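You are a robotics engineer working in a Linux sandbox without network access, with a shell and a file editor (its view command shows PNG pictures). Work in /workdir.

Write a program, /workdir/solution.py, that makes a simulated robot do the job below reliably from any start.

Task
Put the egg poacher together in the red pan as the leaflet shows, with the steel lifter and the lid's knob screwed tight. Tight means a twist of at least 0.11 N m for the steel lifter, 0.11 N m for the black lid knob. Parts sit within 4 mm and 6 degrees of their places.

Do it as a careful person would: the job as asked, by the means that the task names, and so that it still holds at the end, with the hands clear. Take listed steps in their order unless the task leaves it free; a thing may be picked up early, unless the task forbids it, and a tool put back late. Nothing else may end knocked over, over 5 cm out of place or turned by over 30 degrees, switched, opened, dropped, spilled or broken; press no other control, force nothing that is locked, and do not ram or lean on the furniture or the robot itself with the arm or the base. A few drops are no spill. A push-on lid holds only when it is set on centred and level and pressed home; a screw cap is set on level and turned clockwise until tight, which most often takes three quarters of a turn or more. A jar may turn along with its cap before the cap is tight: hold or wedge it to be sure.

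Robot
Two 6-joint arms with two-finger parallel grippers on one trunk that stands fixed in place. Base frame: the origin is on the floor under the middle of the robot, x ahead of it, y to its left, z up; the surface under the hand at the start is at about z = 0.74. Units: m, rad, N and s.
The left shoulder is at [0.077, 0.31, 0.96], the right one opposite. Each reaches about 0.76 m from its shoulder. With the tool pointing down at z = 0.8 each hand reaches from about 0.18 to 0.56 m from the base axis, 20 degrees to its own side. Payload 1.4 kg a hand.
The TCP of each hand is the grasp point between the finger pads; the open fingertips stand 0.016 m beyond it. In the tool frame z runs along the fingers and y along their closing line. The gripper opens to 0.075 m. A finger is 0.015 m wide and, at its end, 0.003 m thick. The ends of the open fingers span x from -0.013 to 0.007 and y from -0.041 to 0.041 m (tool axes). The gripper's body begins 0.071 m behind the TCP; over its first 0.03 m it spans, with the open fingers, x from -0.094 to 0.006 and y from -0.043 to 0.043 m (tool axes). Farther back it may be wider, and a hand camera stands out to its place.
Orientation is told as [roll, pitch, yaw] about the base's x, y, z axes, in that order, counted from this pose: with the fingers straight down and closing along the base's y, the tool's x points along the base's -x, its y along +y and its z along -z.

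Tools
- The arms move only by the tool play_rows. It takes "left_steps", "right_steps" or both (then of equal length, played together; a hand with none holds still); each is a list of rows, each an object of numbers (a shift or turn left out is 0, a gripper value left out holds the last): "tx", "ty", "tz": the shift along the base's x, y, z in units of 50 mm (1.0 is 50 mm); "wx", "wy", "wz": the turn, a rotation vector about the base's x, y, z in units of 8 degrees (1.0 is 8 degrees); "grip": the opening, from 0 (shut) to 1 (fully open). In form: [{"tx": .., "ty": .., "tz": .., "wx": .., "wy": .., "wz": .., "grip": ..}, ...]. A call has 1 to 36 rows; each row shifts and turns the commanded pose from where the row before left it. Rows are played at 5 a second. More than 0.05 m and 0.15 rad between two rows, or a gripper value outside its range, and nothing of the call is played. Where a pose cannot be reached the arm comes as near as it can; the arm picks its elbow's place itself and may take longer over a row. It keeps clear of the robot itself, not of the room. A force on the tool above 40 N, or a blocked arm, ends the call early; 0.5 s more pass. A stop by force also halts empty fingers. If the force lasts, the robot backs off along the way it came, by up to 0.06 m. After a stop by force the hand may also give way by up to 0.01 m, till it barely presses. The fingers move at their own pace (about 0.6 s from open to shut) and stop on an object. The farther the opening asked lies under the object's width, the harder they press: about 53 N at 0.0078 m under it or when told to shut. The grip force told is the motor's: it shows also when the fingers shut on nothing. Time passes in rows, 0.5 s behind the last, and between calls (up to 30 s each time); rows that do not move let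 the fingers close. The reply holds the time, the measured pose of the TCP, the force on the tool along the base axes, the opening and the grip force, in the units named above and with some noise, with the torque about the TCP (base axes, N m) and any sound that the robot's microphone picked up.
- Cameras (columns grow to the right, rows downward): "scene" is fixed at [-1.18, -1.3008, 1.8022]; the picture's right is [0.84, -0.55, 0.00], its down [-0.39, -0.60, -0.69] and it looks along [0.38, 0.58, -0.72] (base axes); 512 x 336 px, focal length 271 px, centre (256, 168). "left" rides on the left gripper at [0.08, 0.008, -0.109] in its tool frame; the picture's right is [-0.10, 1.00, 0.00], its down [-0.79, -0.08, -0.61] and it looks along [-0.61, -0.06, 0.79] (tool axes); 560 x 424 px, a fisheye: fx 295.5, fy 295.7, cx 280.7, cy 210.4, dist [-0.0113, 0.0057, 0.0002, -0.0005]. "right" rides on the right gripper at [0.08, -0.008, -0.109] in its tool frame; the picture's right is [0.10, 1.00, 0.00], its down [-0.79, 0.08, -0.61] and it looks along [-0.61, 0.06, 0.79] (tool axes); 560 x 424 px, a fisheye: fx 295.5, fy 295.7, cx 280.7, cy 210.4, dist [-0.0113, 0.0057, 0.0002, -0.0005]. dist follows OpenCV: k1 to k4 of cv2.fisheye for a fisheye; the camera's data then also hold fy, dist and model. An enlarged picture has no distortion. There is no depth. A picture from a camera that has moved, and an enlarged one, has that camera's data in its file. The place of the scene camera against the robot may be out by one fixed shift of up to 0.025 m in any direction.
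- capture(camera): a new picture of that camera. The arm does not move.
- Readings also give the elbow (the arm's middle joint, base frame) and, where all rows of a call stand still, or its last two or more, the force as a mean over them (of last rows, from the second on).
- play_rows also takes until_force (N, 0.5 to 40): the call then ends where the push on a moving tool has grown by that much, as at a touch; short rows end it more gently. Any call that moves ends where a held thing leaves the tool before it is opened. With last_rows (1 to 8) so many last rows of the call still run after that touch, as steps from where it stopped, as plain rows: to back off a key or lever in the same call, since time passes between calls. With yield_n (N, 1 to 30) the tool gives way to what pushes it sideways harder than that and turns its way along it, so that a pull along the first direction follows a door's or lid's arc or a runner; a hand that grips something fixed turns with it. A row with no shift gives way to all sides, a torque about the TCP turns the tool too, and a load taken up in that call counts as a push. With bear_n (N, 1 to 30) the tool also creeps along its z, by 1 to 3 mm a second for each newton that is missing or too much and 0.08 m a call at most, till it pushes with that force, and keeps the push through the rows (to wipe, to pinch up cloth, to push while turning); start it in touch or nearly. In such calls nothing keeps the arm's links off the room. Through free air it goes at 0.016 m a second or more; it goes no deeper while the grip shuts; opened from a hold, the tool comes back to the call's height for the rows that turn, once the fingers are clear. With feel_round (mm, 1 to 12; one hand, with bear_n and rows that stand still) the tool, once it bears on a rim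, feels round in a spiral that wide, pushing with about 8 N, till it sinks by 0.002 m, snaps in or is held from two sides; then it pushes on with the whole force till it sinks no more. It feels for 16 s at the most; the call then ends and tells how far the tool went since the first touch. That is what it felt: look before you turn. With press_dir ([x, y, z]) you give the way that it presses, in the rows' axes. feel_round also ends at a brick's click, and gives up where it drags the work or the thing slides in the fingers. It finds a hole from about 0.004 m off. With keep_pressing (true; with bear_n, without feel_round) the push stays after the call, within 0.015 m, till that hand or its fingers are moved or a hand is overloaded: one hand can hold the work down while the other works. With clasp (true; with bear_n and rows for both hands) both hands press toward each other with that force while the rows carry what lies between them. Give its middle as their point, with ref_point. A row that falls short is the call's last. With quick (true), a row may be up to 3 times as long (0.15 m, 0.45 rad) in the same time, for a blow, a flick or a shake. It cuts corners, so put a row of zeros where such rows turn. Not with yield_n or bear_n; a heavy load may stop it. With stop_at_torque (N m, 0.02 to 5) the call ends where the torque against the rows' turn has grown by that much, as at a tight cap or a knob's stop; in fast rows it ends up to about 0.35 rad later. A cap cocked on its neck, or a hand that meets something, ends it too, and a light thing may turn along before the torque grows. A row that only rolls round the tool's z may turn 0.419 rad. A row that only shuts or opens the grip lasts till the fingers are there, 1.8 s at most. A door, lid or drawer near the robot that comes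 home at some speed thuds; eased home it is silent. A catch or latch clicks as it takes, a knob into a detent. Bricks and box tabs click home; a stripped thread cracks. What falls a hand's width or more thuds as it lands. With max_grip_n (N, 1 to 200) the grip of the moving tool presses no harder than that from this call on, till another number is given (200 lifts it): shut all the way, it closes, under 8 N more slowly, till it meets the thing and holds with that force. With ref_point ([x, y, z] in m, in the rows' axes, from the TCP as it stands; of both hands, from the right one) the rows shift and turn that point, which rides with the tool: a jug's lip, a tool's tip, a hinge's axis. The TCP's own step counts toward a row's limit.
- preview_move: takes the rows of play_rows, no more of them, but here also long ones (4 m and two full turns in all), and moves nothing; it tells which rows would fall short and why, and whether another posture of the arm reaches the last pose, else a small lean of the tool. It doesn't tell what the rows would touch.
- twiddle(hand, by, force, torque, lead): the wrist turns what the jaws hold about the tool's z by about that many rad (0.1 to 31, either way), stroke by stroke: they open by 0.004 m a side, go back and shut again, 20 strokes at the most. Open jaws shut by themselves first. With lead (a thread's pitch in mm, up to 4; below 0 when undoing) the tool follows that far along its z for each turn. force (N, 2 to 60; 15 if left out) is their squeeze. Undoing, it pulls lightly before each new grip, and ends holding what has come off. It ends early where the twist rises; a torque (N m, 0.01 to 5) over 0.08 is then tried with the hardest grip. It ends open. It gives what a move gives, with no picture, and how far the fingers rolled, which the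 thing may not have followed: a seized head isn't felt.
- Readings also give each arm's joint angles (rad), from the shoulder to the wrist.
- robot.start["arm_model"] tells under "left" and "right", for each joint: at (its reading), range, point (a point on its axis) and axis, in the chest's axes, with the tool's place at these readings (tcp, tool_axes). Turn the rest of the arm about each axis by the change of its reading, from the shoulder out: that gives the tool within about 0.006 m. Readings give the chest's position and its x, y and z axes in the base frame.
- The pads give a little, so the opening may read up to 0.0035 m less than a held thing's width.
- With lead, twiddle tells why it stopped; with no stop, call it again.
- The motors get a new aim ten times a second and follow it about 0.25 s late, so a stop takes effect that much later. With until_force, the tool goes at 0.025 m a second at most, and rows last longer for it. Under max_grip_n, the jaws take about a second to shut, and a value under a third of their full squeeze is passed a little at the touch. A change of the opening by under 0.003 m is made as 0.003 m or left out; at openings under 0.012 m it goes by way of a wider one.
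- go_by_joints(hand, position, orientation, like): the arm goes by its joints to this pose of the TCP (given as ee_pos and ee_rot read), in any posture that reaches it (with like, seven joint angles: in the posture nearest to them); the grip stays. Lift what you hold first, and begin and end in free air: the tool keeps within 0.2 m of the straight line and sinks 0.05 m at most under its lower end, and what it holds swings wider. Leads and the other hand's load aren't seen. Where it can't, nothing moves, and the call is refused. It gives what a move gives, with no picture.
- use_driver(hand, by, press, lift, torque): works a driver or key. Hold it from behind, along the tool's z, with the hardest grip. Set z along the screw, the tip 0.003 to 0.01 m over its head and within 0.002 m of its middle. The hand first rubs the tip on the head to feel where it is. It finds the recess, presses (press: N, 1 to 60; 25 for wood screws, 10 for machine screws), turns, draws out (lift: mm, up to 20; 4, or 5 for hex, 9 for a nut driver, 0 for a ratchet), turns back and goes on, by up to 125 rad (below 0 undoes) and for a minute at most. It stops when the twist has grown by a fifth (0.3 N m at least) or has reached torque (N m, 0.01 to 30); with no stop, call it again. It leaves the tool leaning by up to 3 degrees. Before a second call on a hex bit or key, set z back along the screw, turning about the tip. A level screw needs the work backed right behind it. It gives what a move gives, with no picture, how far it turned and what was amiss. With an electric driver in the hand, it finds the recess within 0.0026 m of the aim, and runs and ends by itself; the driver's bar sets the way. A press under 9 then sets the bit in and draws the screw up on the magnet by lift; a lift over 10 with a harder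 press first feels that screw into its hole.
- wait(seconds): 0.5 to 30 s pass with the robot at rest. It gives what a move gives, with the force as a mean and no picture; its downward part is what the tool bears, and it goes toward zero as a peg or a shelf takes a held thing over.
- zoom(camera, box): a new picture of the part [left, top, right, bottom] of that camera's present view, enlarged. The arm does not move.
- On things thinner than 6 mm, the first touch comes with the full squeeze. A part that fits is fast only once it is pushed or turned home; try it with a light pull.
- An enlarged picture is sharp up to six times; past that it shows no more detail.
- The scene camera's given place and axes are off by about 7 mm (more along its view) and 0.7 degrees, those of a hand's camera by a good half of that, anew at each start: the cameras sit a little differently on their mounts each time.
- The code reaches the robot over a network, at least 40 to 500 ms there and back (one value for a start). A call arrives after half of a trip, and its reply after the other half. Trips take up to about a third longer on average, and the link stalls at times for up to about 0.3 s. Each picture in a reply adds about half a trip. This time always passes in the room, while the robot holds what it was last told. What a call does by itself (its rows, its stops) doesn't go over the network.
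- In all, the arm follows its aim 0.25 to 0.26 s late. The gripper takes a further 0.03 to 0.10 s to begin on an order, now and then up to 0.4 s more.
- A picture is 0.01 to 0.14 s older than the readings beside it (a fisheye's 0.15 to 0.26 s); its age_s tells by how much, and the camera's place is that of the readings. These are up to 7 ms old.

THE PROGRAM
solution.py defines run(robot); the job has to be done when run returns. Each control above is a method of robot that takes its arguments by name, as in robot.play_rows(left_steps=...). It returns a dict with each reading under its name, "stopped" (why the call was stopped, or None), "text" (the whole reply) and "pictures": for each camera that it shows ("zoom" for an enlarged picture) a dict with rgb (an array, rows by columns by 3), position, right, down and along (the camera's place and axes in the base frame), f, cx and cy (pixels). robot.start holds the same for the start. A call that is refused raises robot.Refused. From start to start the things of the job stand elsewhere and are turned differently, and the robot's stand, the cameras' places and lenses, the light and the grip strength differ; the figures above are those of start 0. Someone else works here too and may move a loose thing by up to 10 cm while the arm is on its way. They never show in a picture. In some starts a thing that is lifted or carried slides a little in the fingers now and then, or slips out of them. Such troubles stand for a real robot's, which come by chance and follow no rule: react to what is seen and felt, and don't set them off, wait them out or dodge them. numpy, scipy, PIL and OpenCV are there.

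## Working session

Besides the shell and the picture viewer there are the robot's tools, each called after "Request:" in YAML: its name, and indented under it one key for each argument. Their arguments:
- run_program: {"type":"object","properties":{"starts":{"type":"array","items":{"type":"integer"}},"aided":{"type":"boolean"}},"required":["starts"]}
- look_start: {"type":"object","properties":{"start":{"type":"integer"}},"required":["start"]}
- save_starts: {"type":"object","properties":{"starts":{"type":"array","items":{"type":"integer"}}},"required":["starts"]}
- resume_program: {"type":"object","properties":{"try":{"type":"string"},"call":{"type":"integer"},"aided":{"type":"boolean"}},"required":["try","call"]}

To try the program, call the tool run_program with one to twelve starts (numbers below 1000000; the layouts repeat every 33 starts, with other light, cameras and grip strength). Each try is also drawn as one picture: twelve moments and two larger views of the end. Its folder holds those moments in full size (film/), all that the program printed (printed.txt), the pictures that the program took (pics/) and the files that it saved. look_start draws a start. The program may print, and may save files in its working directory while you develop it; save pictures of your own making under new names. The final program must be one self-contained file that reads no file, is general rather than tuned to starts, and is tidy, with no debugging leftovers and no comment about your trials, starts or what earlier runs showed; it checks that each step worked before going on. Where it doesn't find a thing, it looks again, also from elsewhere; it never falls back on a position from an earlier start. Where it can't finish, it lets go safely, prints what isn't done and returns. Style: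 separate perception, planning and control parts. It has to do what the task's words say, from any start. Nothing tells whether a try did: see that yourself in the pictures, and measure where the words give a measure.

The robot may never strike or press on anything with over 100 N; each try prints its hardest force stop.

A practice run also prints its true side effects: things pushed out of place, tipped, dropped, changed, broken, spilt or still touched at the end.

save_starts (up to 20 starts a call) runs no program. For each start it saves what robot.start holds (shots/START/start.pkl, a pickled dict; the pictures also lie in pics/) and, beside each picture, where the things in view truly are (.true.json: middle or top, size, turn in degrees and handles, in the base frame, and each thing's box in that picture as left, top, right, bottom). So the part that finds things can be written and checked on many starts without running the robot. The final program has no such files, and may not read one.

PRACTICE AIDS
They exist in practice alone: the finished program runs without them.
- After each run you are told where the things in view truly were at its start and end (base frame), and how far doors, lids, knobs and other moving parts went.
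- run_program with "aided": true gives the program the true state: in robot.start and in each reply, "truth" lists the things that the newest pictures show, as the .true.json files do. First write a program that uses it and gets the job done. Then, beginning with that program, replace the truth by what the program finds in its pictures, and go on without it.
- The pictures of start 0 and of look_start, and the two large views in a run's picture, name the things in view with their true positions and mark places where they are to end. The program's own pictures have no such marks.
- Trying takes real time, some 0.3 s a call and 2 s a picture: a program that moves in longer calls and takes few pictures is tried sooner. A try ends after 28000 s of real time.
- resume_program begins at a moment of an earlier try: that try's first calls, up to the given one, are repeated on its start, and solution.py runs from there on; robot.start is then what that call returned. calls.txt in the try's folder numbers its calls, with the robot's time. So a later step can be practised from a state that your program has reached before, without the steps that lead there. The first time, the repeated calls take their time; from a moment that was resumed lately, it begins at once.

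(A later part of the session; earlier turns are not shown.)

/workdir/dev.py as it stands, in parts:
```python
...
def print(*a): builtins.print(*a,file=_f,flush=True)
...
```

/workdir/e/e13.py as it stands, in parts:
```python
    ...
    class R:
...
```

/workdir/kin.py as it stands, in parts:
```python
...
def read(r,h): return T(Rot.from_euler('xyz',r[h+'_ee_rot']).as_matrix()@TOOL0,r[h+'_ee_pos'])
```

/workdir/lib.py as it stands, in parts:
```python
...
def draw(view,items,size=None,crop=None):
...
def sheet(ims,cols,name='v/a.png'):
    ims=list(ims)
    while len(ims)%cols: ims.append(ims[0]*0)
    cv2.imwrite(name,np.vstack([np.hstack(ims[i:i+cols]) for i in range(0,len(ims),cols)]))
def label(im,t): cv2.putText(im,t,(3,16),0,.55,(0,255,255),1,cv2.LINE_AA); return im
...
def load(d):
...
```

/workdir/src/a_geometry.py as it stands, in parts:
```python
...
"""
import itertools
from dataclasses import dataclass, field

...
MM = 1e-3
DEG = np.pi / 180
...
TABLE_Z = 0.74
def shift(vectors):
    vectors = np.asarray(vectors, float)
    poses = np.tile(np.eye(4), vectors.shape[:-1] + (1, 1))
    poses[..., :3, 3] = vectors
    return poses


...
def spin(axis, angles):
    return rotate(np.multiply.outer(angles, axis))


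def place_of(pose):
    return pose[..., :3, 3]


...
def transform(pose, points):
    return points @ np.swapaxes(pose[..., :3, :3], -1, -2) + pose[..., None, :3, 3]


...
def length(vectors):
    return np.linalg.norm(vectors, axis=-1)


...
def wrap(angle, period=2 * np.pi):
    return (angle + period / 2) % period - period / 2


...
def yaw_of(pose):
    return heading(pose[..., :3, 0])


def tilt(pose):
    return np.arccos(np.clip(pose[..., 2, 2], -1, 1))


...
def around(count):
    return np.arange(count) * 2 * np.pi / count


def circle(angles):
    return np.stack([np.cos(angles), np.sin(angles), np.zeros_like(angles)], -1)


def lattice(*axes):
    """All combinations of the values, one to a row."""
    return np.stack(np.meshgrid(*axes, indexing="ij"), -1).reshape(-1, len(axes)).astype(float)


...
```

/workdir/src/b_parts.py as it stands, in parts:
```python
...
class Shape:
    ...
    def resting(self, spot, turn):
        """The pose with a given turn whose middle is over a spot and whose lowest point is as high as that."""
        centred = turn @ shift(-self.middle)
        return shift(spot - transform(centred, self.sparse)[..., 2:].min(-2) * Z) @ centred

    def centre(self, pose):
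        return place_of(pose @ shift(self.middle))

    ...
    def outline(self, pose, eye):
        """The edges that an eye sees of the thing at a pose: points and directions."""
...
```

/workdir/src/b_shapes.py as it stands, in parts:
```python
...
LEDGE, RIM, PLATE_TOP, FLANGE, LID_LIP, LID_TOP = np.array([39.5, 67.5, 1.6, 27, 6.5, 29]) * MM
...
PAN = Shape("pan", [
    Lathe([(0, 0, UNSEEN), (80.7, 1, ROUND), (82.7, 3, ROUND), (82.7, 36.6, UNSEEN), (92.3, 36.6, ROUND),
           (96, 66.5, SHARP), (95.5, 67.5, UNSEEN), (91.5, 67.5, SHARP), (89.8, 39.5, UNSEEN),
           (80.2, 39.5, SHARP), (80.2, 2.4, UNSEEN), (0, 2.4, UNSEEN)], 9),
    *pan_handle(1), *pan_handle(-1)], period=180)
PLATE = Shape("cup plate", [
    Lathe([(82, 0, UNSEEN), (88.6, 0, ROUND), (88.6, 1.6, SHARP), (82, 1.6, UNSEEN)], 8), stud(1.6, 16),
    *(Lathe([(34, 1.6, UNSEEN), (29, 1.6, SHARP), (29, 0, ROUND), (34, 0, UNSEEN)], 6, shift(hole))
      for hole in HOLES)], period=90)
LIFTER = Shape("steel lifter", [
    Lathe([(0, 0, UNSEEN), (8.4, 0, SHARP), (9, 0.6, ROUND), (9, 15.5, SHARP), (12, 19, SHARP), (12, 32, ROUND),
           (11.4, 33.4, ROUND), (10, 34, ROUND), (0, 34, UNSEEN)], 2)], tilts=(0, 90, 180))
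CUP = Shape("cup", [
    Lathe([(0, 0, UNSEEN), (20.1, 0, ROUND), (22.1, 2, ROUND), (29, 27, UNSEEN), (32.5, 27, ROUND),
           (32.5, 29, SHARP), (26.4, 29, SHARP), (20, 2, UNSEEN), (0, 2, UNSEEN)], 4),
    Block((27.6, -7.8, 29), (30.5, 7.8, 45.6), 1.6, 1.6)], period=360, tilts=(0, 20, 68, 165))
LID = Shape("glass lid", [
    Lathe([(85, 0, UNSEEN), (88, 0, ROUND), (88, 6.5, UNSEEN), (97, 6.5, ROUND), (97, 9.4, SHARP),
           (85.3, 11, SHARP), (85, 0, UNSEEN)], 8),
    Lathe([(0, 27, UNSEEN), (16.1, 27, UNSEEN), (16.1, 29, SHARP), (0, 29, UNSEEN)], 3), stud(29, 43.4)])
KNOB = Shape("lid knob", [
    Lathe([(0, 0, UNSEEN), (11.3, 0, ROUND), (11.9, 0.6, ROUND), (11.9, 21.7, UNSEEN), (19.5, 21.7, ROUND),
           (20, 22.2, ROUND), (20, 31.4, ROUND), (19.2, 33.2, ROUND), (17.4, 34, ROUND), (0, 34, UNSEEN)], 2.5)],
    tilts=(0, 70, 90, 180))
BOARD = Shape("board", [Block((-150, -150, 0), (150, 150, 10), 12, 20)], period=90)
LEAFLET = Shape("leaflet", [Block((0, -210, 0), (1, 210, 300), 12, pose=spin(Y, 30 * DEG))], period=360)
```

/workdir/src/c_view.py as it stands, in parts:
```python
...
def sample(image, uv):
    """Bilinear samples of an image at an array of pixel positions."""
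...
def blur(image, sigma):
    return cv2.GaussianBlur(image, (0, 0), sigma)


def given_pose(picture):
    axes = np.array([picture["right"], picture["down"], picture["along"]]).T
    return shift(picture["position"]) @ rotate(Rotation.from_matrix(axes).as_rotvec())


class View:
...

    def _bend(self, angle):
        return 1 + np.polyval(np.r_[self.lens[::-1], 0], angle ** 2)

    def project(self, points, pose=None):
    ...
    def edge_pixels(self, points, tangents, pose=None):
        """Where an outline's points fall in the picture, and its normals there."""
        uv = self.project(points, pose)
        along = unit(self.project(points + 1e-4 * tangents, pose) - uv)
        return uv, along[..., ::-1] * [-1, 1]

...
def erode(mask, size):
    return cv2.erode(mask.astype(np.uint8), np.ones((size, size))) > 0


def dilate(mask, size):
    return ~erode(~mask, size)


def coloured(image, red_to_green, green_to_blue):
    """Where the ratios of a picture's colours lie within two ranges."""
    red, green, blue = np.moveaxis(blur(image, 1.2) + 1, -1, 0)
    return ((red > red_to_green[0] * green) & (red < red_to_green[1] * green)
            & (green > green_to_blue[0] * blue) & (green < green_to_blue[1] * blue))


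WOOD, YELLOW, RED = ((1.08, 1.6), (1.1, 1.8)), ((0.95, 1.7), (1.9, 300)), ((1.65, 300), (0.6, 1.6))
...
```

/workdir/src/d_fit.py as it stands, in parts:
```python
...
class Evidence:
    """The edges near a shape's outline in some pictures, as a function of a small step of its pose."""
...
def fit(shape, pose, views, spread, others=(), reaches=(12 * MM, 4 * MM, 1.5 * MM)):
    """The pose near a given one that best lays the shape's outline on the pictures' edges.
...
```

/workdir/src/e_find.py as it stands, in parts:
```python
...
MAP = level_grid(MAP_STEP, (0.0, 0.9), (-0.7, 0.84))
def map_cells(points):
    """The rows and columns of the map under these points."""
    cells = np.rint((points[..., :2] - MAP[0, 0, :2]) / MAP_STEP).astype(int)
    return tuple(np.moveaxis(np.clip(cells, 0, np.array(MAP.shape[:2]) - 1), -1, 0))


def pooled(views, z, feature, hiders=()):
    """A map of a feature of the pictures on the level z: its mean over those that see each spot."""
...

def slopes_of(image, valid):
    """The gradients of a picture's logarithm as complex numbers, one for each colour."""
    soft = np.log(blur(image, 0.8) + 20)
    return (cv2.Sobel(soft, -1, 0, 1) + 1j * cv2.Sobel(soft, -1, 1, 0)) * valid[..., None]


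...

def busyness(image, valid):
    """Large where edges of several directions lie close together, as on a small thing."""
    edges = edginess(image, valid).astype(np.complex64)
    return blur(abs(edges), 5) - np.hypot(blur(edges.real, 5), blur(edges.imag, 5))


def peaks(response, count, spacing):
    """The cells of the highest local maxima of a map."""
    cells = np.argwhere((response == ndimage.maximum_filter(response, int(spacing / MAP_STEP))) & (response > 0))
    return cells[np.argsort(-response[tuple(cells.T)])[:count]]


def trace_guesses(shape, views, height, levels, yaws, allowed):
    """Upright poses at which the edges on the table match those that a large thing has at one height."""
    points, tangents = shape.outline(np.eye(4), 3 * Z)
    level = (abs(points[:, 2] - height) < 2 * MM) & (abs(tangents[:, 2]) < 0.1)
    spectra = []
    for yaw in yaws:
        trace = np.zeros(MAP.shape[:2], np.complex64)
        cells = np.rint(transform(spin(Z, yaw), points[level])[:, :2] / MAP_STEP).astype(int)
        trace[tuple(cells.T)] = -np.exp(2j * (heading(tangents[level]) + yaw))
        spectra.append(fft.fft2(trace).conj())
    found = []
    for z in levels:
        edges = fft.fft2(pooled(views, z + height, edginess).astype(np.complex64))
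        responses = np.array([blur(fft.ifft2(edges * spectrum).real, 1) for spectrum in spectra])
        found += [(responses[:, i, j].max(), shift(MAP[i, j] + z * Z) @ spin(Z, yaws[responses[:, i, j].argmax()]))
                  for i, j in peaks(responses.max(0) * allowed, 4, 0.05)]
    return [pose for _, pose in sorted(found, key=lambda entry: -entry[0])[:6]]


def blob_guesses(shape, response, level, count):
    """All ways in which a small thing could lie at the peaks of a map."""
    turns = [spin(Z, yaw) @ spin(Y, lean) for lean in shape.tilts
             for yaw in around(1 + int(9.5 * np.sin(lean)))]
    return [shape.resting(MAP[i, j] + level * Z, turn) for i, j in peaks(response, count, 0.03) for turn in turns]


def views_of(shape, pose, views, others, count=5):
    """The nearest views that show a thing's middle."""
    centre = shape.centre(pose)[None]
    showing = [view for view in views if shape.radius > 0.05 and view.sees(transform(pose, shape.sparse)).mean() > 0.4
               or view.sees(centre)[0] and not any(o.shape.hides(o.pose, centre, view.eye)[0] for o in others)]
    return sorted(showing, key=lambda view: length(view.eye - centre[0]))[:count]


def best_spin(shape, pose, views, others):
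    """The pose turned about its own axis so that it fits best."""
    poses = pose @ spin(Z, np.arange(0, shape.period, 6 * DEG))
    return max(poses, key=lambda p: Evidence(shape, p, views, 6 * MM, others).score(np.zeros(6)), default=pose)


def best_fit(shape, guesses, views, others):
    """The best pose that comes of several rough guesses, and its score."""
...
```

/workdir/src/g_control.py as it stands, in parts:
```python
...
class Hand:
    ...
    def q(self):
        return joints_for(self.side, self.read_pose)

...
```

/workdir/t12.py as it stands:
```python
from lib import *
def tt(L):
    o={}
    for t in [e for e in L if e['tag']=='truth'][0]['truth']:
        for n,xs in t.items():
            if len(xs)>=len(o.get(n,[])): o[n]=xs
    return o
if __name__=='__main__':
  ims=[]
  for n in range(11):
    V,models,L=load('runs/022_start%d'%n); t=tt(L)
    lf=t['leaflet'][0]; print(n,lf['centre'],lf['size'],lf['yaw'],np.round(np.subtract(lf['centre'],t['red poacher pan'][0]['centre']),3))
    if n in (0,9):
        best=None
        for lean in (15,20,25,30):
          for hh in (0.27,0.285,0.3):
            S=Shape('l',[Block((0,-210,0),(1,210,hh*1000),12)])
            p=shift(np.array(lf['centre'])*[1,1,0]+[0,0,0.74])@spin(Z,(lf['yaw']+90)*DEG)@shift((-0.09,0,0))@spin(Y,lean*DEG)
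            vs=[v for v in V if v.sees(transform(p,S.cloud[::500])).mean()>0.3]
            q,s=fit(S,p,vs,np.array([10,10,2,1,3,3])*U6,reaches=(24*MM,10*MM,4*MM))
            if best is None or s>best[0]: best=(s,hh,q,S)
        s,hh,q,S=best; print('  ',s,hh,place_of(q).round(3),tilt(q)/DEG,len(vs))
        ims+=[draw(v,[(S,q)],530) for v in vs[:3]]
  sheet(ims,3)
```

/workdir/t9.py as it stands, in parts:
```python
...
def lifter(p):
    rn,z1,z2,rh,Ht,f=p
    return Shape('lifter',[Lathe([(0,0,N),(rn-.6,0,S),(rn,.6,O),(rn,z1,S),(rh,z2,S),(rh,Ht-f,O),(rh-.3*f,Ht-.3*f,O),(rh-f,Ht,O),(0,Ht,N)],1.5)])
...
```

View /workdir/v/a.png

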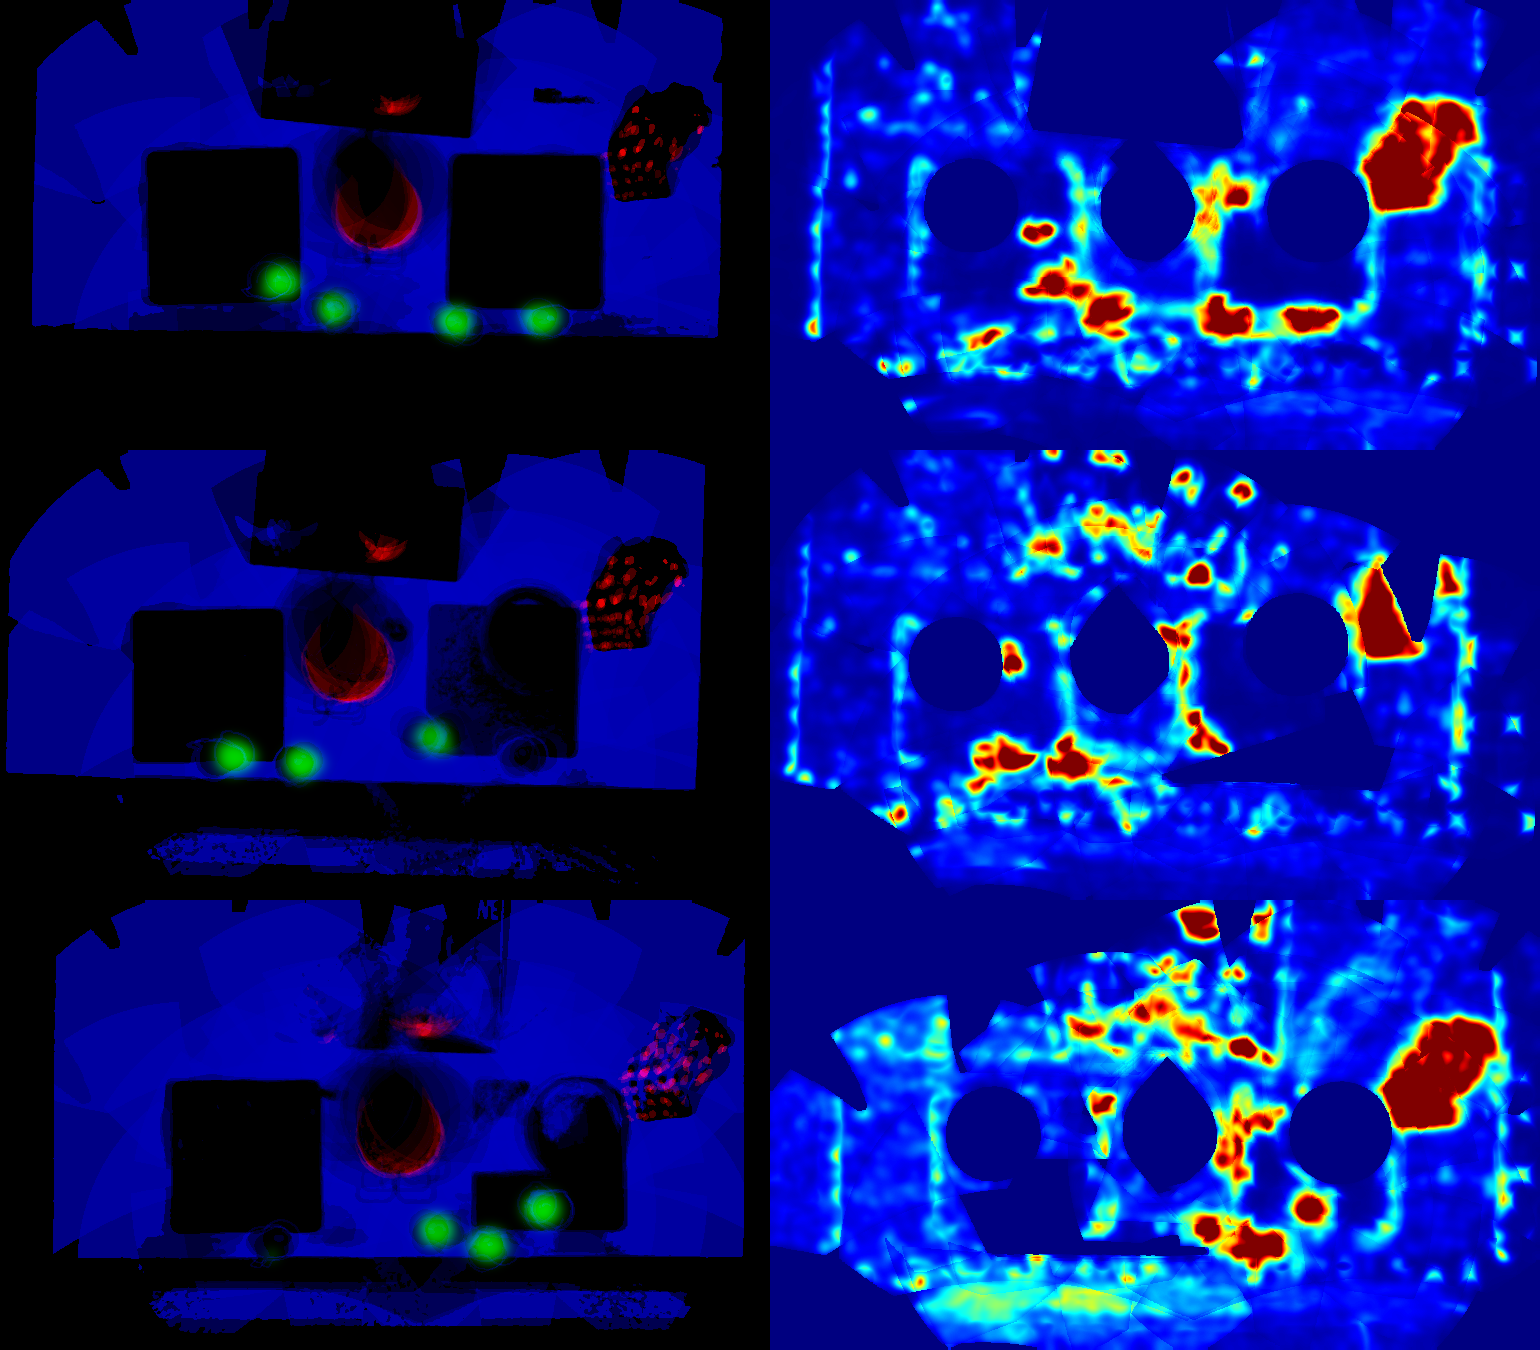

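```bash
cd /workdir; cat > src/e_world.py <<'EOF'


# ---- What is known of the table ------------------------------------------------------

SEEN_WELL = 0.45  # the least score of a fit that counts as seeing the thing


@dataclass(eq=False)
class Thing:
    shape: Shape
    pose: np.ndarray = None  # None while it isn't found


def shadow(points, margin=0.0):
    """The cells of the map under a convex body."""
    mask = np.zeros(MAP.shape[:2], np.uint8)
    cv2.fillConvexPoly(mask, cv2.convexHull(np.int32(np.stack(map_cells(points)[::-1], -1))), 1)
    return dilate(mask > 0, 1 + 2 * int(margin / MAP_STEP))


def cloud_of(thing):
    return transform(thing.pose, thing.shape.cloud)


class World:
    """The things of the job and the ground that they lie on."""

    def __init__(self):
        self.pan, self.leaflet, self.plate, self.lid, self.knob, self.lifter = (
            Thing(shape) for shape in (PAN, LEAFLET, PLATE, LID, KNOB, LIFTER))
        self.boards, self.cups = [Thing(BOARD) for _ in range(2)], [Thing(CUP) for _ in range(4)]
        self.things = [self.pan, self.leaflet, *self.boards, self.plate, self.lid, *self.cups, self.knob, self.lifter]
        self.table = self.cloth = self.ribs = np.zeros(MAP.shape[:2], bool)

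    def known(self, *but):
        return [t for t in self.things if t.pose is not None and t.shape is not BOARD and t not in but]

    def map_table(self, views):
        """Finds the table's top by its wood, and cloth on it by its red checks."""
        wood = erode(pooled(views, TABLE_Z, lambda image, _: coloured(image, *WOOD)) > 0.45, 7)
        labels, _ = ndimage.label(wood)
        sizes = np.bincount(labels.ravel())[labels]
        self.table = shadow(MAP[wood & (sizes > 0.3 * sizes[wood].max(initial=0))])
        red = pooled(views, TABLE_Z + 0.015, lambda image, _: coloured(image, *RED), self.known()) > 0.35
        self.cloth = erode(dilate(red, 25), 13) & self.table

    def guesses(self, thing, views):
        """Rough poses at which a thing may lie."""
        shape, allowed = thing.shape, dilate(self.table, 15) & ~self.cloth
        for other in self.things:
            if other.pose is not None and (other.shape is shape or BOARD not in (shape, other.shape)):
                allowed &= ~shadow(cloud_of(other))
        grounds = TABLE_Z + np.array([0, 10, 20]) * MM
        if shape is PAN:
            return trace_guesses(shape, views, RIM, grounds[:1], [0], allowed)
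        if shape is LEAFLET:
            return trace_guesses(shape, views, 0, grounds[:1], np.arange(-30, 30, 1.5) * DEG, erode(self.table, 61))
        if shape is BOARD:
            return trace_guesses(shape, views, 10 * MM, grounds[:1], np.arange(-45, 45, 2) * DEG, allowed)
        if shape is PLATE:
            return trace_guesses(shape, views, PLATE_TOP, grounds, np.arange(0, 90, 10) * DEG, allowed)
        if shape is LID:
            return trace_guesses(shape, views, 10 * MM, grounds[:2], [0], allowed)
        if shape is CUP:
            yellow = pooled(views, TABLE_Z + 0.025, lambda image, _: coloured(image, *YELLOW), self.known())
            return blob_guesses(shape, blur(yellow, 6) * allowed, TABLE_Z + 5 * MM, 1)
        busy = pooled(views, TABLE_Z + 0.02, busyness, self.known())
        return blob_guesses(shape, blur(busy, 2) * allowed, TABLE_Z + 5 * MM, 6)

    def search(self, thing, views):
        thing.pose = None
        pose, score = best_fit(thing.shape, self.guesses(thing, views), views, self.known())
        thing.pose = pose if score > SEEN_WELL else None
        return score
EOF
cat > t14.py <<'EOF'
from lib import *
from t12 import tt
NAMES={'pan':'red poacher pan','cup':'poaching cup','lid knob':'black lid knob'}
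def check(W,t):
    out=[]
    for x in W.things:
        if x.pose is None: out.append(x.shape.name+' MISSING'); continue
        c=x.shape.centre(x.pose)
        cand=[y for n,ys in t.items() for y in ys if n==NAMES.get(x.shape.name,x.shape.name) or x.shape is BOARD and 'board' in n]
        y=min(cand,key=lambda y:length(c-y['centre']))
        d=length((c-y['centre'])[:2])/MM; dt=tilt(x.pose)/DEG-y['tilt']; dy=wrap(yaw_of(x.pose)-y['yaw']*DEG,x.shape.period)/DEG if x.shape in(CUP,PLATE) else wrap(yaw_of(x.pose)-(y['yaw']+90)*DEG,np.pi)/DEG if x.shape is PAN else 0
        if d>(45 if x.shape is LEAFLET else 22) or abs(dt)>6 and x.shape is not LEAFLET or abs(dy)>7: out.append('%s d%.0f dt%.0f dy%.0f'%(x.shape.name,d,dt,dy))
    return out
if __name__=='__main__':
  for d in sys.argv[1:]:
    V,models,L=load(d); t=tt(L); t0=time.time()
    W=World(); S=[]
    W.map_table(V); W.cloth[:]=False
    for x in W.things:
        S.append(W.search(x,V))
        if x is W.leaflet: W.map_table(V)
    print(d[5:],np.array(S),round(time.time()-t0),check(W,t),flush=True)
    pickle.dump(([x.pose for x in W.things],W.table,W.cloth),open(d+'/world.pkl','wb'))
EOF
export OMP_NUM_THREADS=1 OPENBLAS_NUM_THREADS=1; python3 t14.py runs/022_start{0,1,2,3,4} > o1.txt 2>&1 & OMP_NUM_THREADS=1 python3 t14.py runs/022_start{5,6,7,8,9,10} > o2.txt 2>&1; wait; cat o1.txt o2.txt
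```

```text
022_start0 [0.77 0.68 0.86 0.85 0.84 0.64 0.86 0.76 0.76 0.81 0.87 0.4 ] 56 ['steel lifter MISSING']
022_start1 [0.79 0.9  0.82 0.71 0.88 0.66 0.78 0.83 0.85 0.76 0.82 0.37] 59 ['cup d7 dt1 dy171', 'steel lifter MISSING']
022_start2 [0.79 0.92 0.73 0.7  0.89 0.69 0.83 0.8  0.84 0.82 0.88 0.54] 59 ['steel lifter d19 dt6 dy0']
022_start3 [0.79 0.93 0.82 0.73 0.89 0.69 0.81 0.86 0.87 0.82 0.86 0.44] 67 ['board d421 dt1 dy0', 'steel lifter MISSING']
022_start4 [0.78 0.93 0.82 0.81 0.88 0.69 0.81 0.82 0.81 0.83 0.38 0.45] 68 ['lid knob MISSING', 'steel lifter MISSING']
022_start5 [0.78 0.71 0.85 0.77 0.81 0.74 0.66 0.82 0.79 0.84 0.91 0.44] 60 ['board d414 dt1 dy0', 'steel lifter MISSING']
022_start6 [0.74 0.85 0.8  0.78 0.81 0.72 0.79 0.85 0.73 0.78 0.86 0.39] 53 ['steel lifter MISSING']
022_start7 [0.79 0.8  0.78 0.76 0.83 0.75 0.87 0.81 0.82 0.81 0.92 0.62] 54 []
022_start8 [0.8  0.87 0.82 0.78 0.77 0.65 0.76 0.78 0.78 0.76 0.81 0.46] 59 []
022_start9 [0.76 0.83 0.83 0.74 0.83 0.75 0.77 0.8  0.79 0.77 0.39 0.46] 60 ['lid knob MISSING']
022_start10 [0.78 0.82 0.78 0.75 0.84 0.74 0.8  0.82 0.82 0.81 0.83 0.44] 65 ['steel lifter MISSING']
```

```bash
cd /workdir; cat >> lib.py <<'EOF'
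def world(d):
    W=World(); P,W.table,W.cloth=pickle.load(open(d+'/world.pkl','rb'))
    for x,p in zip(W.things,P): x.pose=p
    return W
def gauge(W,t):
    a=[];b=[]
    for x,n in [(W.pan,'red poacher pan'),(W.plate,'cup plate'),(W.lid,'glass lid')]+[(c,'poaching cup') for c in W.cups]:
        c=x.shape.centre(x.pose); y=min(t[n],key=lambda y:length(c-y['centre'])); a.append(y['centre'][:2]); b.append(c[:2])
    M=cv2.estimateAffinePartial2D(np.array(a)*1000,np.array(b)*1000,method=cv2.LMEDS)[0]
    return lambda p:np.r_[M[:,:2]@p[:2]+M[:,2]/1000,p[2]]
EOF
cat > t15.py <<'EOF'
from lib import *
from t12 import tt
ims=[]
for n in range(11):
    d='runs/022_start%d'%n
    V,models,L=load(d); t=tt(L); W=world(d); g=gauge(W,t)
    if n in(3,5): print([place_of(b.pose).round(2) for b in W.boards])
    W.lifter.pose=None
    name,shape=('black lid knob',KNOB) if n in (4,9) else ('steel lifter',LIFTER)
    c=g(np.array(t[name][0]['centre']))
    busy=blur(pooled(V,TABLE_Z+0.02,busyness,W.known(W.knob) if shape is KNOB else W.known()),2)*(dilate(W.table,15)&~W.cloth)
    pk=peaks(busy,30,0.03); dd=length(MAP[tuple(pk.T)][:,:2]-c[:2]); 
    gs=[shape.resting(c*[1,1,0]+(c[2]-(0.012 if shape is LIFTER else 0.017))*Z,spin(Z,a)@spin(Y,np.pi/2*(shape is LIFTER))) for a in around(12)]
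    p,s=best_fit(shape,gs,V,W.known(W.knob))
    vs=views_of(shape,p,V,W.known(W.knob),4)
    print(n,name,'rank',dd.argmin(),round(dd.min()/MM),busy[tuple(pk.T)][:5],'score',round(s,2),((shape.centre(p)-c)/MM).round(),[round(length(v.eye-c),2) for v in vs])
    ims+=[label(draw(v,[(shape,p)],200,(c,0.04)),str(n)) for v in vs]
sheet(ims,8)
EOF
python3 t15.py
```

```text
0 steel lifter rank 5 15 [0.52 0.52 0.51 0.38 0.36] score 0.47 [-1.  1. -1.] [np.float64(0.29), np.float64(0.33), np.float64(0.33), np.float64(0.38)]
1 steel lifter rank 3 14 [0.45 0.43 0.41 0.39 0.39] score 0.52 [-1.  0.  0.] [np.float64(0.28), np.float64(0.31), np.float64(0.33), np.float64(0.33)]
2 steel lifter rank 0 7 [0.49 0.47 0.46 0.37 0.33] score 0.57 [-1. -1.  0.] [np.float64(0.27), np.float64(0.29), np.float64(0.36), np.float64(0.38)]
[array([0.48, 0.33, 0.74]), array([0.83, 0.09, 0.74])]
3 steel lifter rank 2 7 [0.42 0.42 0.42 0.42 0.33] score 0.62 [ 0. -0. -0.] [np.float64(0.3), np.float64(0.34), np.float64(0.34), np.float64(0.34)]
4 black lid knob rank 4 26 [0.46 0.46 0.42 0.42 0.39] score 0.9 [ 1.  0. -1.] [np.float64(0.27), np.float64(0.31), np.float64(0.32), np.float64(0.32)]
[array([ 0.46, -0.18,  0.74]), array([0.82, 0.18, 0.74])]
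5 steel lifter rank 2 18 [0.41 0.39 0.38 0.33 0.31] score 0.65 [ 0. -1. -0.] [np.float64(0.25), np.float64(0.3), np.float64(0.32), np.float64(0.33)]
6 steel lifter rank 0 8 [0.44 0.43 0.4  0.36 0.3 ] score 0.57 [-1. -1.  0.] [np.float64(0.35), np.float64(0.38), np.float64(0.39), np.float64(0.43)]
7 steel lifter rank 0 7 [0.47 0.46 0.43 0.35 0.34] score 0.63 [ 1.  0. -1.] [np.float64(0.26), np.float64(0.35), np.float64(0.39), np.float64(0.44)]
8 steel lifter rank 3 15 [0.45 0.43 0.41 0.39 0.37] score 0.62 [-0. -0. -1.] [np.float64(0.28), np.float64(0.28), np.float64(0.31), np.float64(0.36)]
9 black lid knob rank 7 5 [0.51 0.51 0.47 0.43 0.34] score 0.91 [ 0.  0. -0.] [np.float64(0.28), np.float64(0.31), np.float64(0.31), np.float64(0.32)]
10 steel lifter rank 1 8 [0.45 0.44 0.42 0.34 0.33] score 0.62 [-0.  0.  0.] [np.float64(0.37), np.float64(0.39), np.float64(0.41), np.float64(0.43)]
```

View /workdir/v/a.png

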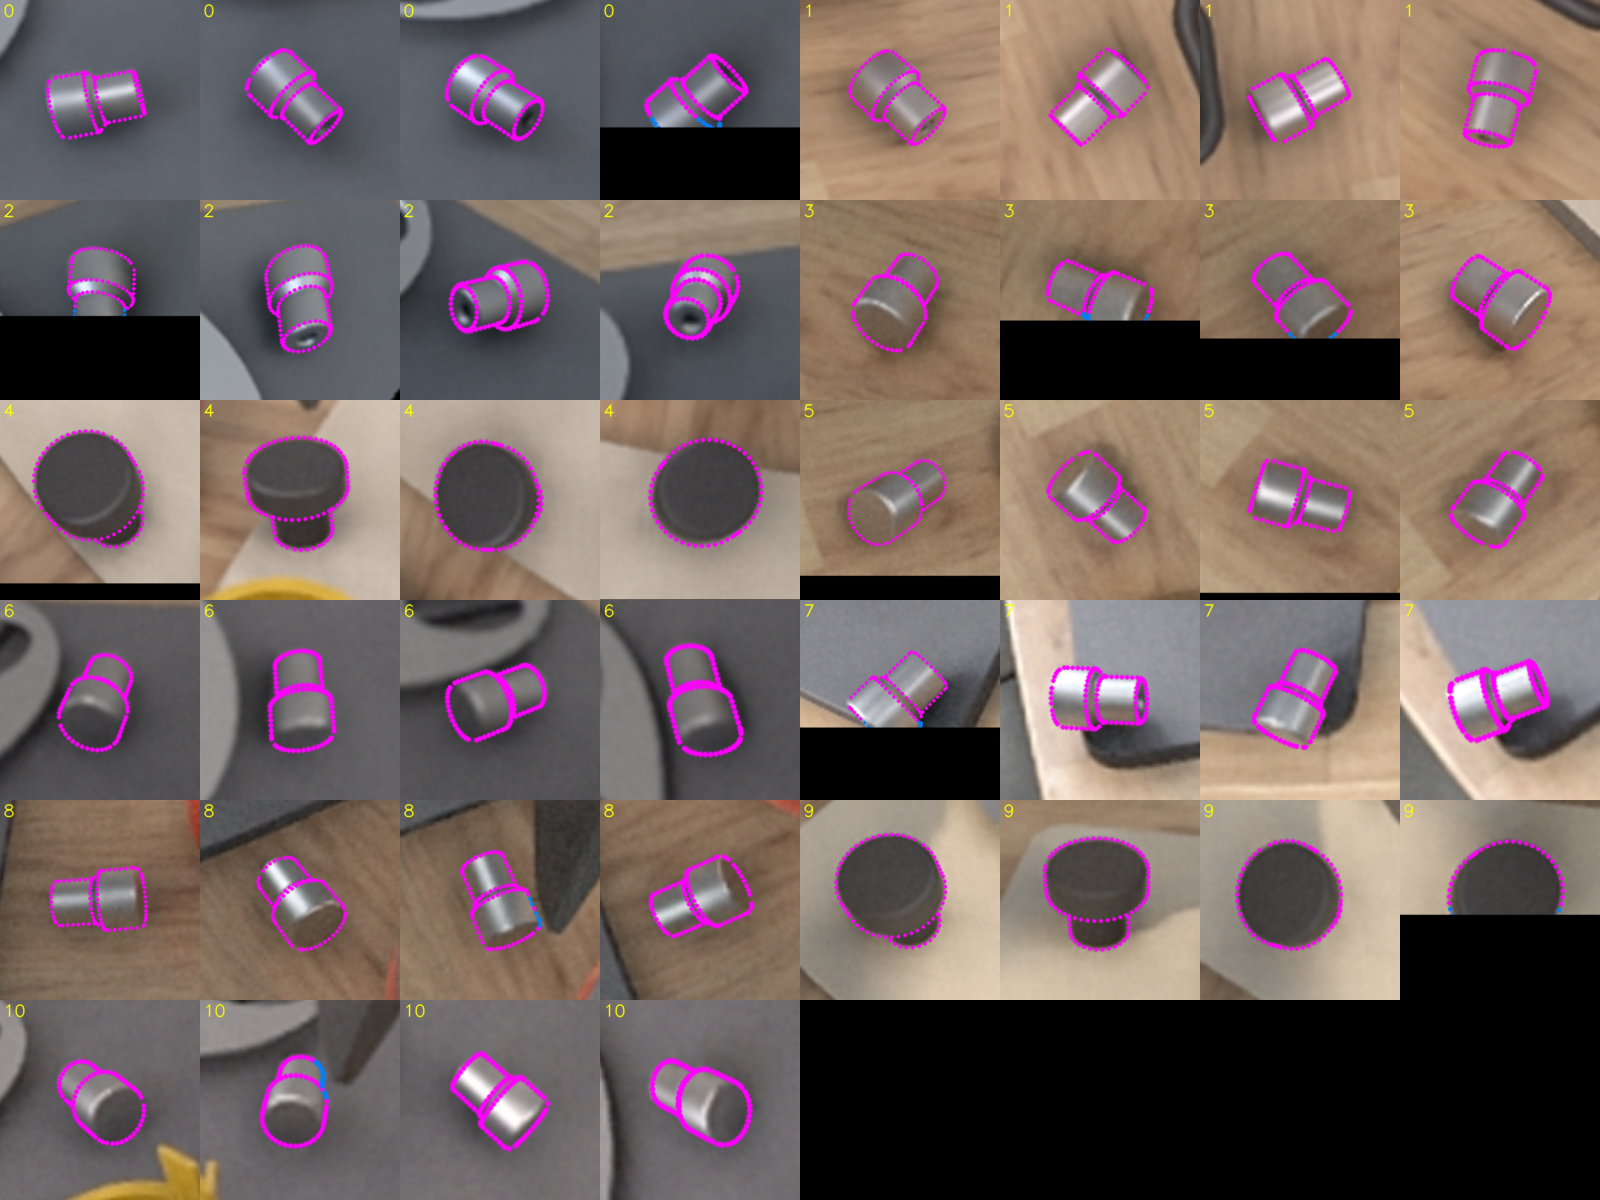

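```bash
cd /workdir; cat > t16.py <<'EOF'
from lib import *
from t12 import tt
def ringdiff(image,valid,s=2.5,R=15,k=1):
    soft=blur(np.log(image+20),s); soft=np.concatenate([soft.mean(-1,keepdims=True),3*(soft-soft.mean(-1,keepdims=True))],-1)
    d=[]
    for dx,dy,_ in np.rint(circle(around(8))*R).astype(int):
        d.append(np.where(np.roll(valid,(dx,dy),(0,1)),length(soft-np.roll(soft,(dx,dy),(0,1))),9))
    d=np.sort(d,0)[k]
    return np.where(d<9,np.minimum(d,0.5),0)
def energy(image,valid):
    return abs(slopes_of(image,valid)).mean(-1).astype(np.float32)
def e_ring(image,valid):
    e=blur(np.minimum(energy(image,valid),1.5),3.5)
    d=np.sort([np.roll(e,(dx,dy),(0,1)) for dx,dy,_ in np.rint(circle(around(8))*17).astype(int)],0)[5]
    return e-d
def corner(image,valid):
    g=slopes_of(image,valid); q=(g**2).mean(-1); q=(q/np.sqrt(abs(q)+0.1)).astype(np.complex64)
    return blur(abs(q),4)-np.hypot(blur(q.real,4),blur(q.imag,4))
F=dict(busy=busyness,ring=ringdiff,ering=e_ring,corner=corner)
ims=[]
for n in map(int,sys.argv[1:]):
    d='runs/022_start%d'%n
    V,models,L=load(d); t=tt(L); W=world(d); g=gauge(W,t)
    cs=[g(np.array(t[k][0]['centre'])) for k in('steel lifter','black lid knob')]
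    out=[];R={}
    for name,f in F.items(): R[name]=blur(pooled(V,TABLE_Z+0.018,f,W.known(W.knob,W.lifter)),2)*(dilate(W.table,15)&~dilate(W.cloth,15))
    R['sum']=R['ring']+R['corner']
    for name,r in R.items():
        pk=peaks(r,30,0.03); val=r[tuple(pk.T)]; dd=np.array([length(MAP[tuple(pk.T)][:,:2]-c[:2]) for c in cs]); false=val[dd.min(0)>0.03].max()
        out.append(name+' '+' '.join('%.1f/%d'%(val[x.argmin()]/false,x.min()/MM) for x in dd))
        if name in('ring','corner'): ims.append(cv2.resize(cv2.applyColorMap(np.uint8(np.clip(r/val[0]*255,0,255)),cv2.COLORMAP_JET)[::-1,::-1],None,fx=.5,fy=.5))
    print(n,' | '.join(out),flush=True)
sheet(ims,4,'v/a%s.png'%sys.argv[1])
EOF
export OMP_NUM_THREADS=1 OPENBLAS_NUM_THREADS=1; python3 t16.py 0 1 2 3 4 10 > o1.txt 2>&1 & python3 t16.py 5 6 7 8 9 > o2.txt 2>&1; wait; cat o1.txt o2.txt
```

```text
0 busy 0.7/13 0.8/5 | ring 0.7/8 0.9/6 | ering 1.8/2 1.0/13 | corner 1.3/9 1.3/10 | sum 1.2/8 1.3/10
1 busy 1.0/12 1.1/4 | ring 1.0/3 0.9/10 | ering 1.1/4 1.5/12 | corner 1.1/8 1.7/9 | sum 1.3/5 1.5/10
2 busy 1.5/12 1.4/14 | ring 0.7/14 0.9/9 | ering 1.6/4 1.1/15 | corner 1.8/6 1.7/18 | sum 1.5/12 1.6/16
3 busy 1.1/7 1.0/5 | ring 1.2/2 1.0/6 | ering 0.9/12 1.4/13 | corner 1.0/9 1.9/12 | sum 1.4/4 1.8/12
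4 busy 1.3/12 1.1/25 | ring 0.9/11 1.0/9 | ering 2.2/2 1.1/12 | corner 1.9/12 1.2/8 | sum 1.6/9 1.2/11
10 busy 1.1/7 1.2/6 | ring 0.7/8 0.9/10 | ering 1.4/3 1.2/12 | corner 1.5/5 1.6/8 | sum 1.1/1 1.5/8
5 busy 1.2/15 1.1/2 | ring 1.1/2 1.0/4 | ering 1.5/2 0.8/18 | corner 1.0/12 1.2/12 | sum 1.4/8 1.3/9
6 busy 1.7/8 1.7/11 | ring 0.5/6 1.1/12 | ering 1.2/4 1.1/18 | corner 1.5/6 1.5/15 | sum 1.2/3 1.7/15
7 busy 1.4/7 1.1/4 | ring 1.0/20 1.1/7 | ering 0.9/8 0.6/16 | corner 2.6/9 1.4/11 | sum 1.7/12 1.3/6
8 busy 1.3/14 1.4/5 | ring 1.1/3 0.9/3 | ering 1.6/7 1.5/13 | corner 1.8/13 1.8/11 | sum 1.6/9 1.4/9
9 busy 1.0/15 0.7/4 | ring 1.0/5 0.9/13 | ering 1.2/8 1.2/12 | corner 1.0/11 0.9/9 | sum 1.2/7 1.1/9
```

View /workdir/v/a5.png

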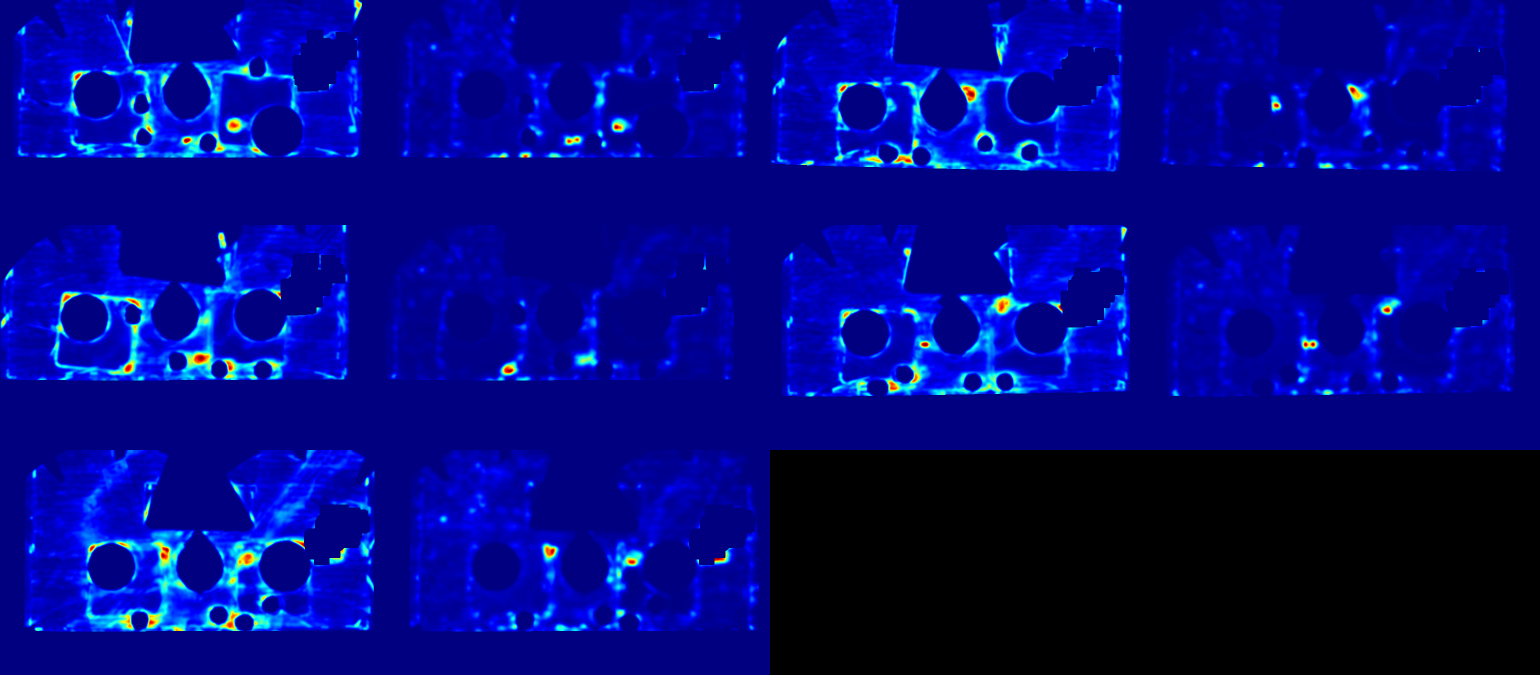

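```bash
cd /workdir; python3 - <<'EOF'
s=open('src/e_find.py').read()
old=s[s.index('def slopes_of'):s.index('def peaks')]
s=s.replace(old,'''def busyness(image, valid):
    """Large where edges of several directions lie close together, as on a small thing."""
    squares = squared_slopes(image) * valid
    edges = squares / np.sqrt(abs(squares) + 0.1)
    return blur(abs(edges), 4) - np.hypot(blur(edges.real, 4), blur(edges.imag, 4))


''')
s=s.replace("fft.fft2(pooled(views, z + height, edginess).astype(np.complex64))","fft.fft2(pooled(views, z + height, lambda image, _: edginess(image)))")
old=s[s.index('def blob_guesses'):s.index('def views_of')]
s=s.replace(old,'')
old=s[s.index('def best_spin'):]
s=s.replace(old,'''def scan(shape, pose, views, offsets):
    """How well a thing's outline runs along the pictures' edges when it is shifted by each offset."""
    total, centre = np.zeros(len(offsets)), shape.centre(pose)
    for view in views:
        points, tangents = shape.outline(pose, view.eye)
        uv, normals = view.edge_pixels(points[::1 + len(points) // 50], tangents[::1 + len(points) // 50])
        edges = sample(view.edges, uv + (view.project(centre + offsets) - view.project(centre))[:, None])
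        doubled = np.c_[normals[:, 1] ** 2 - normals[:, 0] ** 2, 2 * normals.prod(1)]
        total += (edges * doubled).sum(-1).mean(-1)
    return total / (len(views) + 0.5)


def blob_guesses(shape, spots, views, others):
    """The poses at rest near some spots that best match the pictures' edges."""
    turns = [spin(Z, yaw) @ spin(Y, lean) for lean in shape.tilts for yaw in around(1 + int(15.5 * np.sin(lean)))]
    steps = np.arange(-21, 22, 3)
    offsets, found = lattice(steps, steps, (0, 5, 10)) * MM, []
    for spot in spots:
        showing = views_of(shape, shape.resting(spot, np.eye(4)), views, others)
        for pose in shape.resting(spot, np.array(turns)):
            scores = scan(shape, pose, showing, offsets)
            found.append((scores.max(), shift(offsets[scores.argmax()]) @ pose))
    return [pose for _, pose in sorted(found, key=lambda entry: -entry[0])[:6]]


def best_spin(shape, pose, views, others):
    """The pose turned about its own axis so that it fits best."""
    poses = pose @ spin(Z, np.arange(0, shape.period, 6 * DEG))
    return max(poses, key=lambda p: Evidence(shape, p, views, 6 * MM, others).score(np.zeros(6)), default=pose)


def best_fit(shape, guesses, views, others):
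    """The best pose that comes of several rough guesses, and its score."""
    spread, best, score = np.repeat([5 * MM, min(12 * DEG, 8 * MM / shape.radius)], 3), None, 0
    for pose in guesses:
        showing = views_of(shape, pose, views, others)
        pose, rough = fit(shape, pose, showing, spread, others, (8 * MM, 4 * MM))
        best, score = (pose, rough) if rough > score else (best, score)
    if best is None:
        return None, 0
    showing = views_of(shape, best, views, others)
    if shape in (PAN, PLATE, CUP):
        best = best_spin(shape, best, showing, others)
    return fit(shape, best, showing, spread, others, (4 * MM, 2 * MM))
''')
open('src/e_find.py','w').write(s)
s=open('src/c_view.py').read()
s=s.replace('''def given_pose(''','''def squared_slopes(image):
    """The gradient of a picture's logarithm as a complex number (down, right), squared."""
    soft = np.log(blur(image, 0.8) + 20)
    return ((cv2.Sobel(soft, -1, 0, 1) + 1j * cv2.Sobel(soft, -1, 1, 0)) ** 2).mean(-1)


def edginess(image):
    """Near one on an edge, with twice the angle of its normal as the phase."""
    squares = squared_slopes(image)
    return squares / (abs(squares) + 0.3 ** 2)


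def given_pose(''')
s=s.replace('''    def _bend(''','''    @functools.cached_property
    def edges(self):
        edges = edginess(self.rgb) * self.free
        return blur(np.dstack([edges.real, edges.imag]), 1)

    def _bend(''')
open('src/c_view.py','w').write(s)
s=open('src/a_geometry.py').read()
s=s.replace("import itertools\n","import functools\nimport itertools\n")
open('src/a_geometry.py','w').write(s)
s=open('src/e_world.py').read()
s=s.replace("self.cloth = erode(dilate(red, 25), 13) & self.table","self.cloth = dilate(red, 23) & self.table")
s=s.replace('''            if other.pose is not None and (other.shape is shape or BOARD not in (shape, other.shape)):
                allowed &= ~shadow(cloud_of(other))''','''            if other.pose is not None and (other.shape is not BOARD or shape is BOARD):
                allowed &= ~shadow(cloud_of(other), 0.1 * (shape is BOARD))''')
old=s[s.index("        if shape is CUP:"):s.index("    def search")]
s=s.replace(old,'''        feature, count = (lambda image, _: coloured(image, *YELLOW), 2) if shape is CUP else (busyness, 8)
        response = blur(pooled(views, TABLE_Z + shape.middle[2] + 2 * MM, feature, self.known()), 4) * allowed
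        return blob_guesses(shape, MAP[tuple(peaks(response, count, 0.04).T)] + TABLE_Z * Z, views, self.known())

''')
open('src/e_world.py','w').write(s)
EOF
export OMP_NUM_THREADS=1 OPENBLAS_NUM_THREADS=1; python3 t14.py runs/022_start{0,1,2,3,4} > o1.txt 2>&1 & OMP_NUM_THREADS=1 python3 t14.py runs/022_start{5,6,7,8,9,10} > o2.txt 2>&1; wait; cat o1.txt o2.txt
```

```text
022_start0 [0.77 0.76 0.86 0.85 0.84 0.64 0.86 0.81 0.76 0.76 0.87 0.41] 52 ['steel lifter MISSING']
022_start1 [0.79 0.9  0.82 0.71 0.88 0.66 0.78 0.85 0.78 0.83 0.82 0.47] 49 []
022_start2 [0.79 0.92 0.73 0.7  0.89 0.69 0.8  0.84 0.82 0.83 0.88 0.56] 65 []
022_start3 [0.79 0.93 0.82 0.64 0.89 0.69 0.83 0.86 0.81 0.82 0.86 0.62] 64 []
022_start4 [0.78 0.93 0.82 0.81 0.88 0.69 0.68 0.8  0.81 0.83 0.9  0.55] 70 ['cup d11 dt177 dy-121']
022_start5 [0.75 0.88 0.85 0.73 0.81 0.74 0.82 0.79 0.84 0.66 0.91 0.64] 52 []
022_start6 [0.73 0.67 0.8  0.78 0.81 0.72 0.69 0.74 0.78 0.79 0.86 0.57] 47 ['cup d9 dt178 dy-120', 'cup d9 dt1 dy159']
022_start7 [0.79 0.8  0.78 0.76 0.83 0.75 0.73 0.82 0.81 0.81 0.92 0.63] 52 ['cup d6 dt179 dy99']
022_start8 [0.8  0.87 0.82 0.78 0.77 0.65 0.78 0.78 0.76 0.76 0.81 0.62] 55 []
022_start9 [0.76 0.83 0.83 0.74 0.83 0.75 0.76 0.8  0.77 0.79 0.91 0.58] 68 []
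022_start10 [0.78 0.81 0.78 0.75 0.84 0.74 0.82 0.82 0.81 0.83 0.83 0.62] 63 []
```

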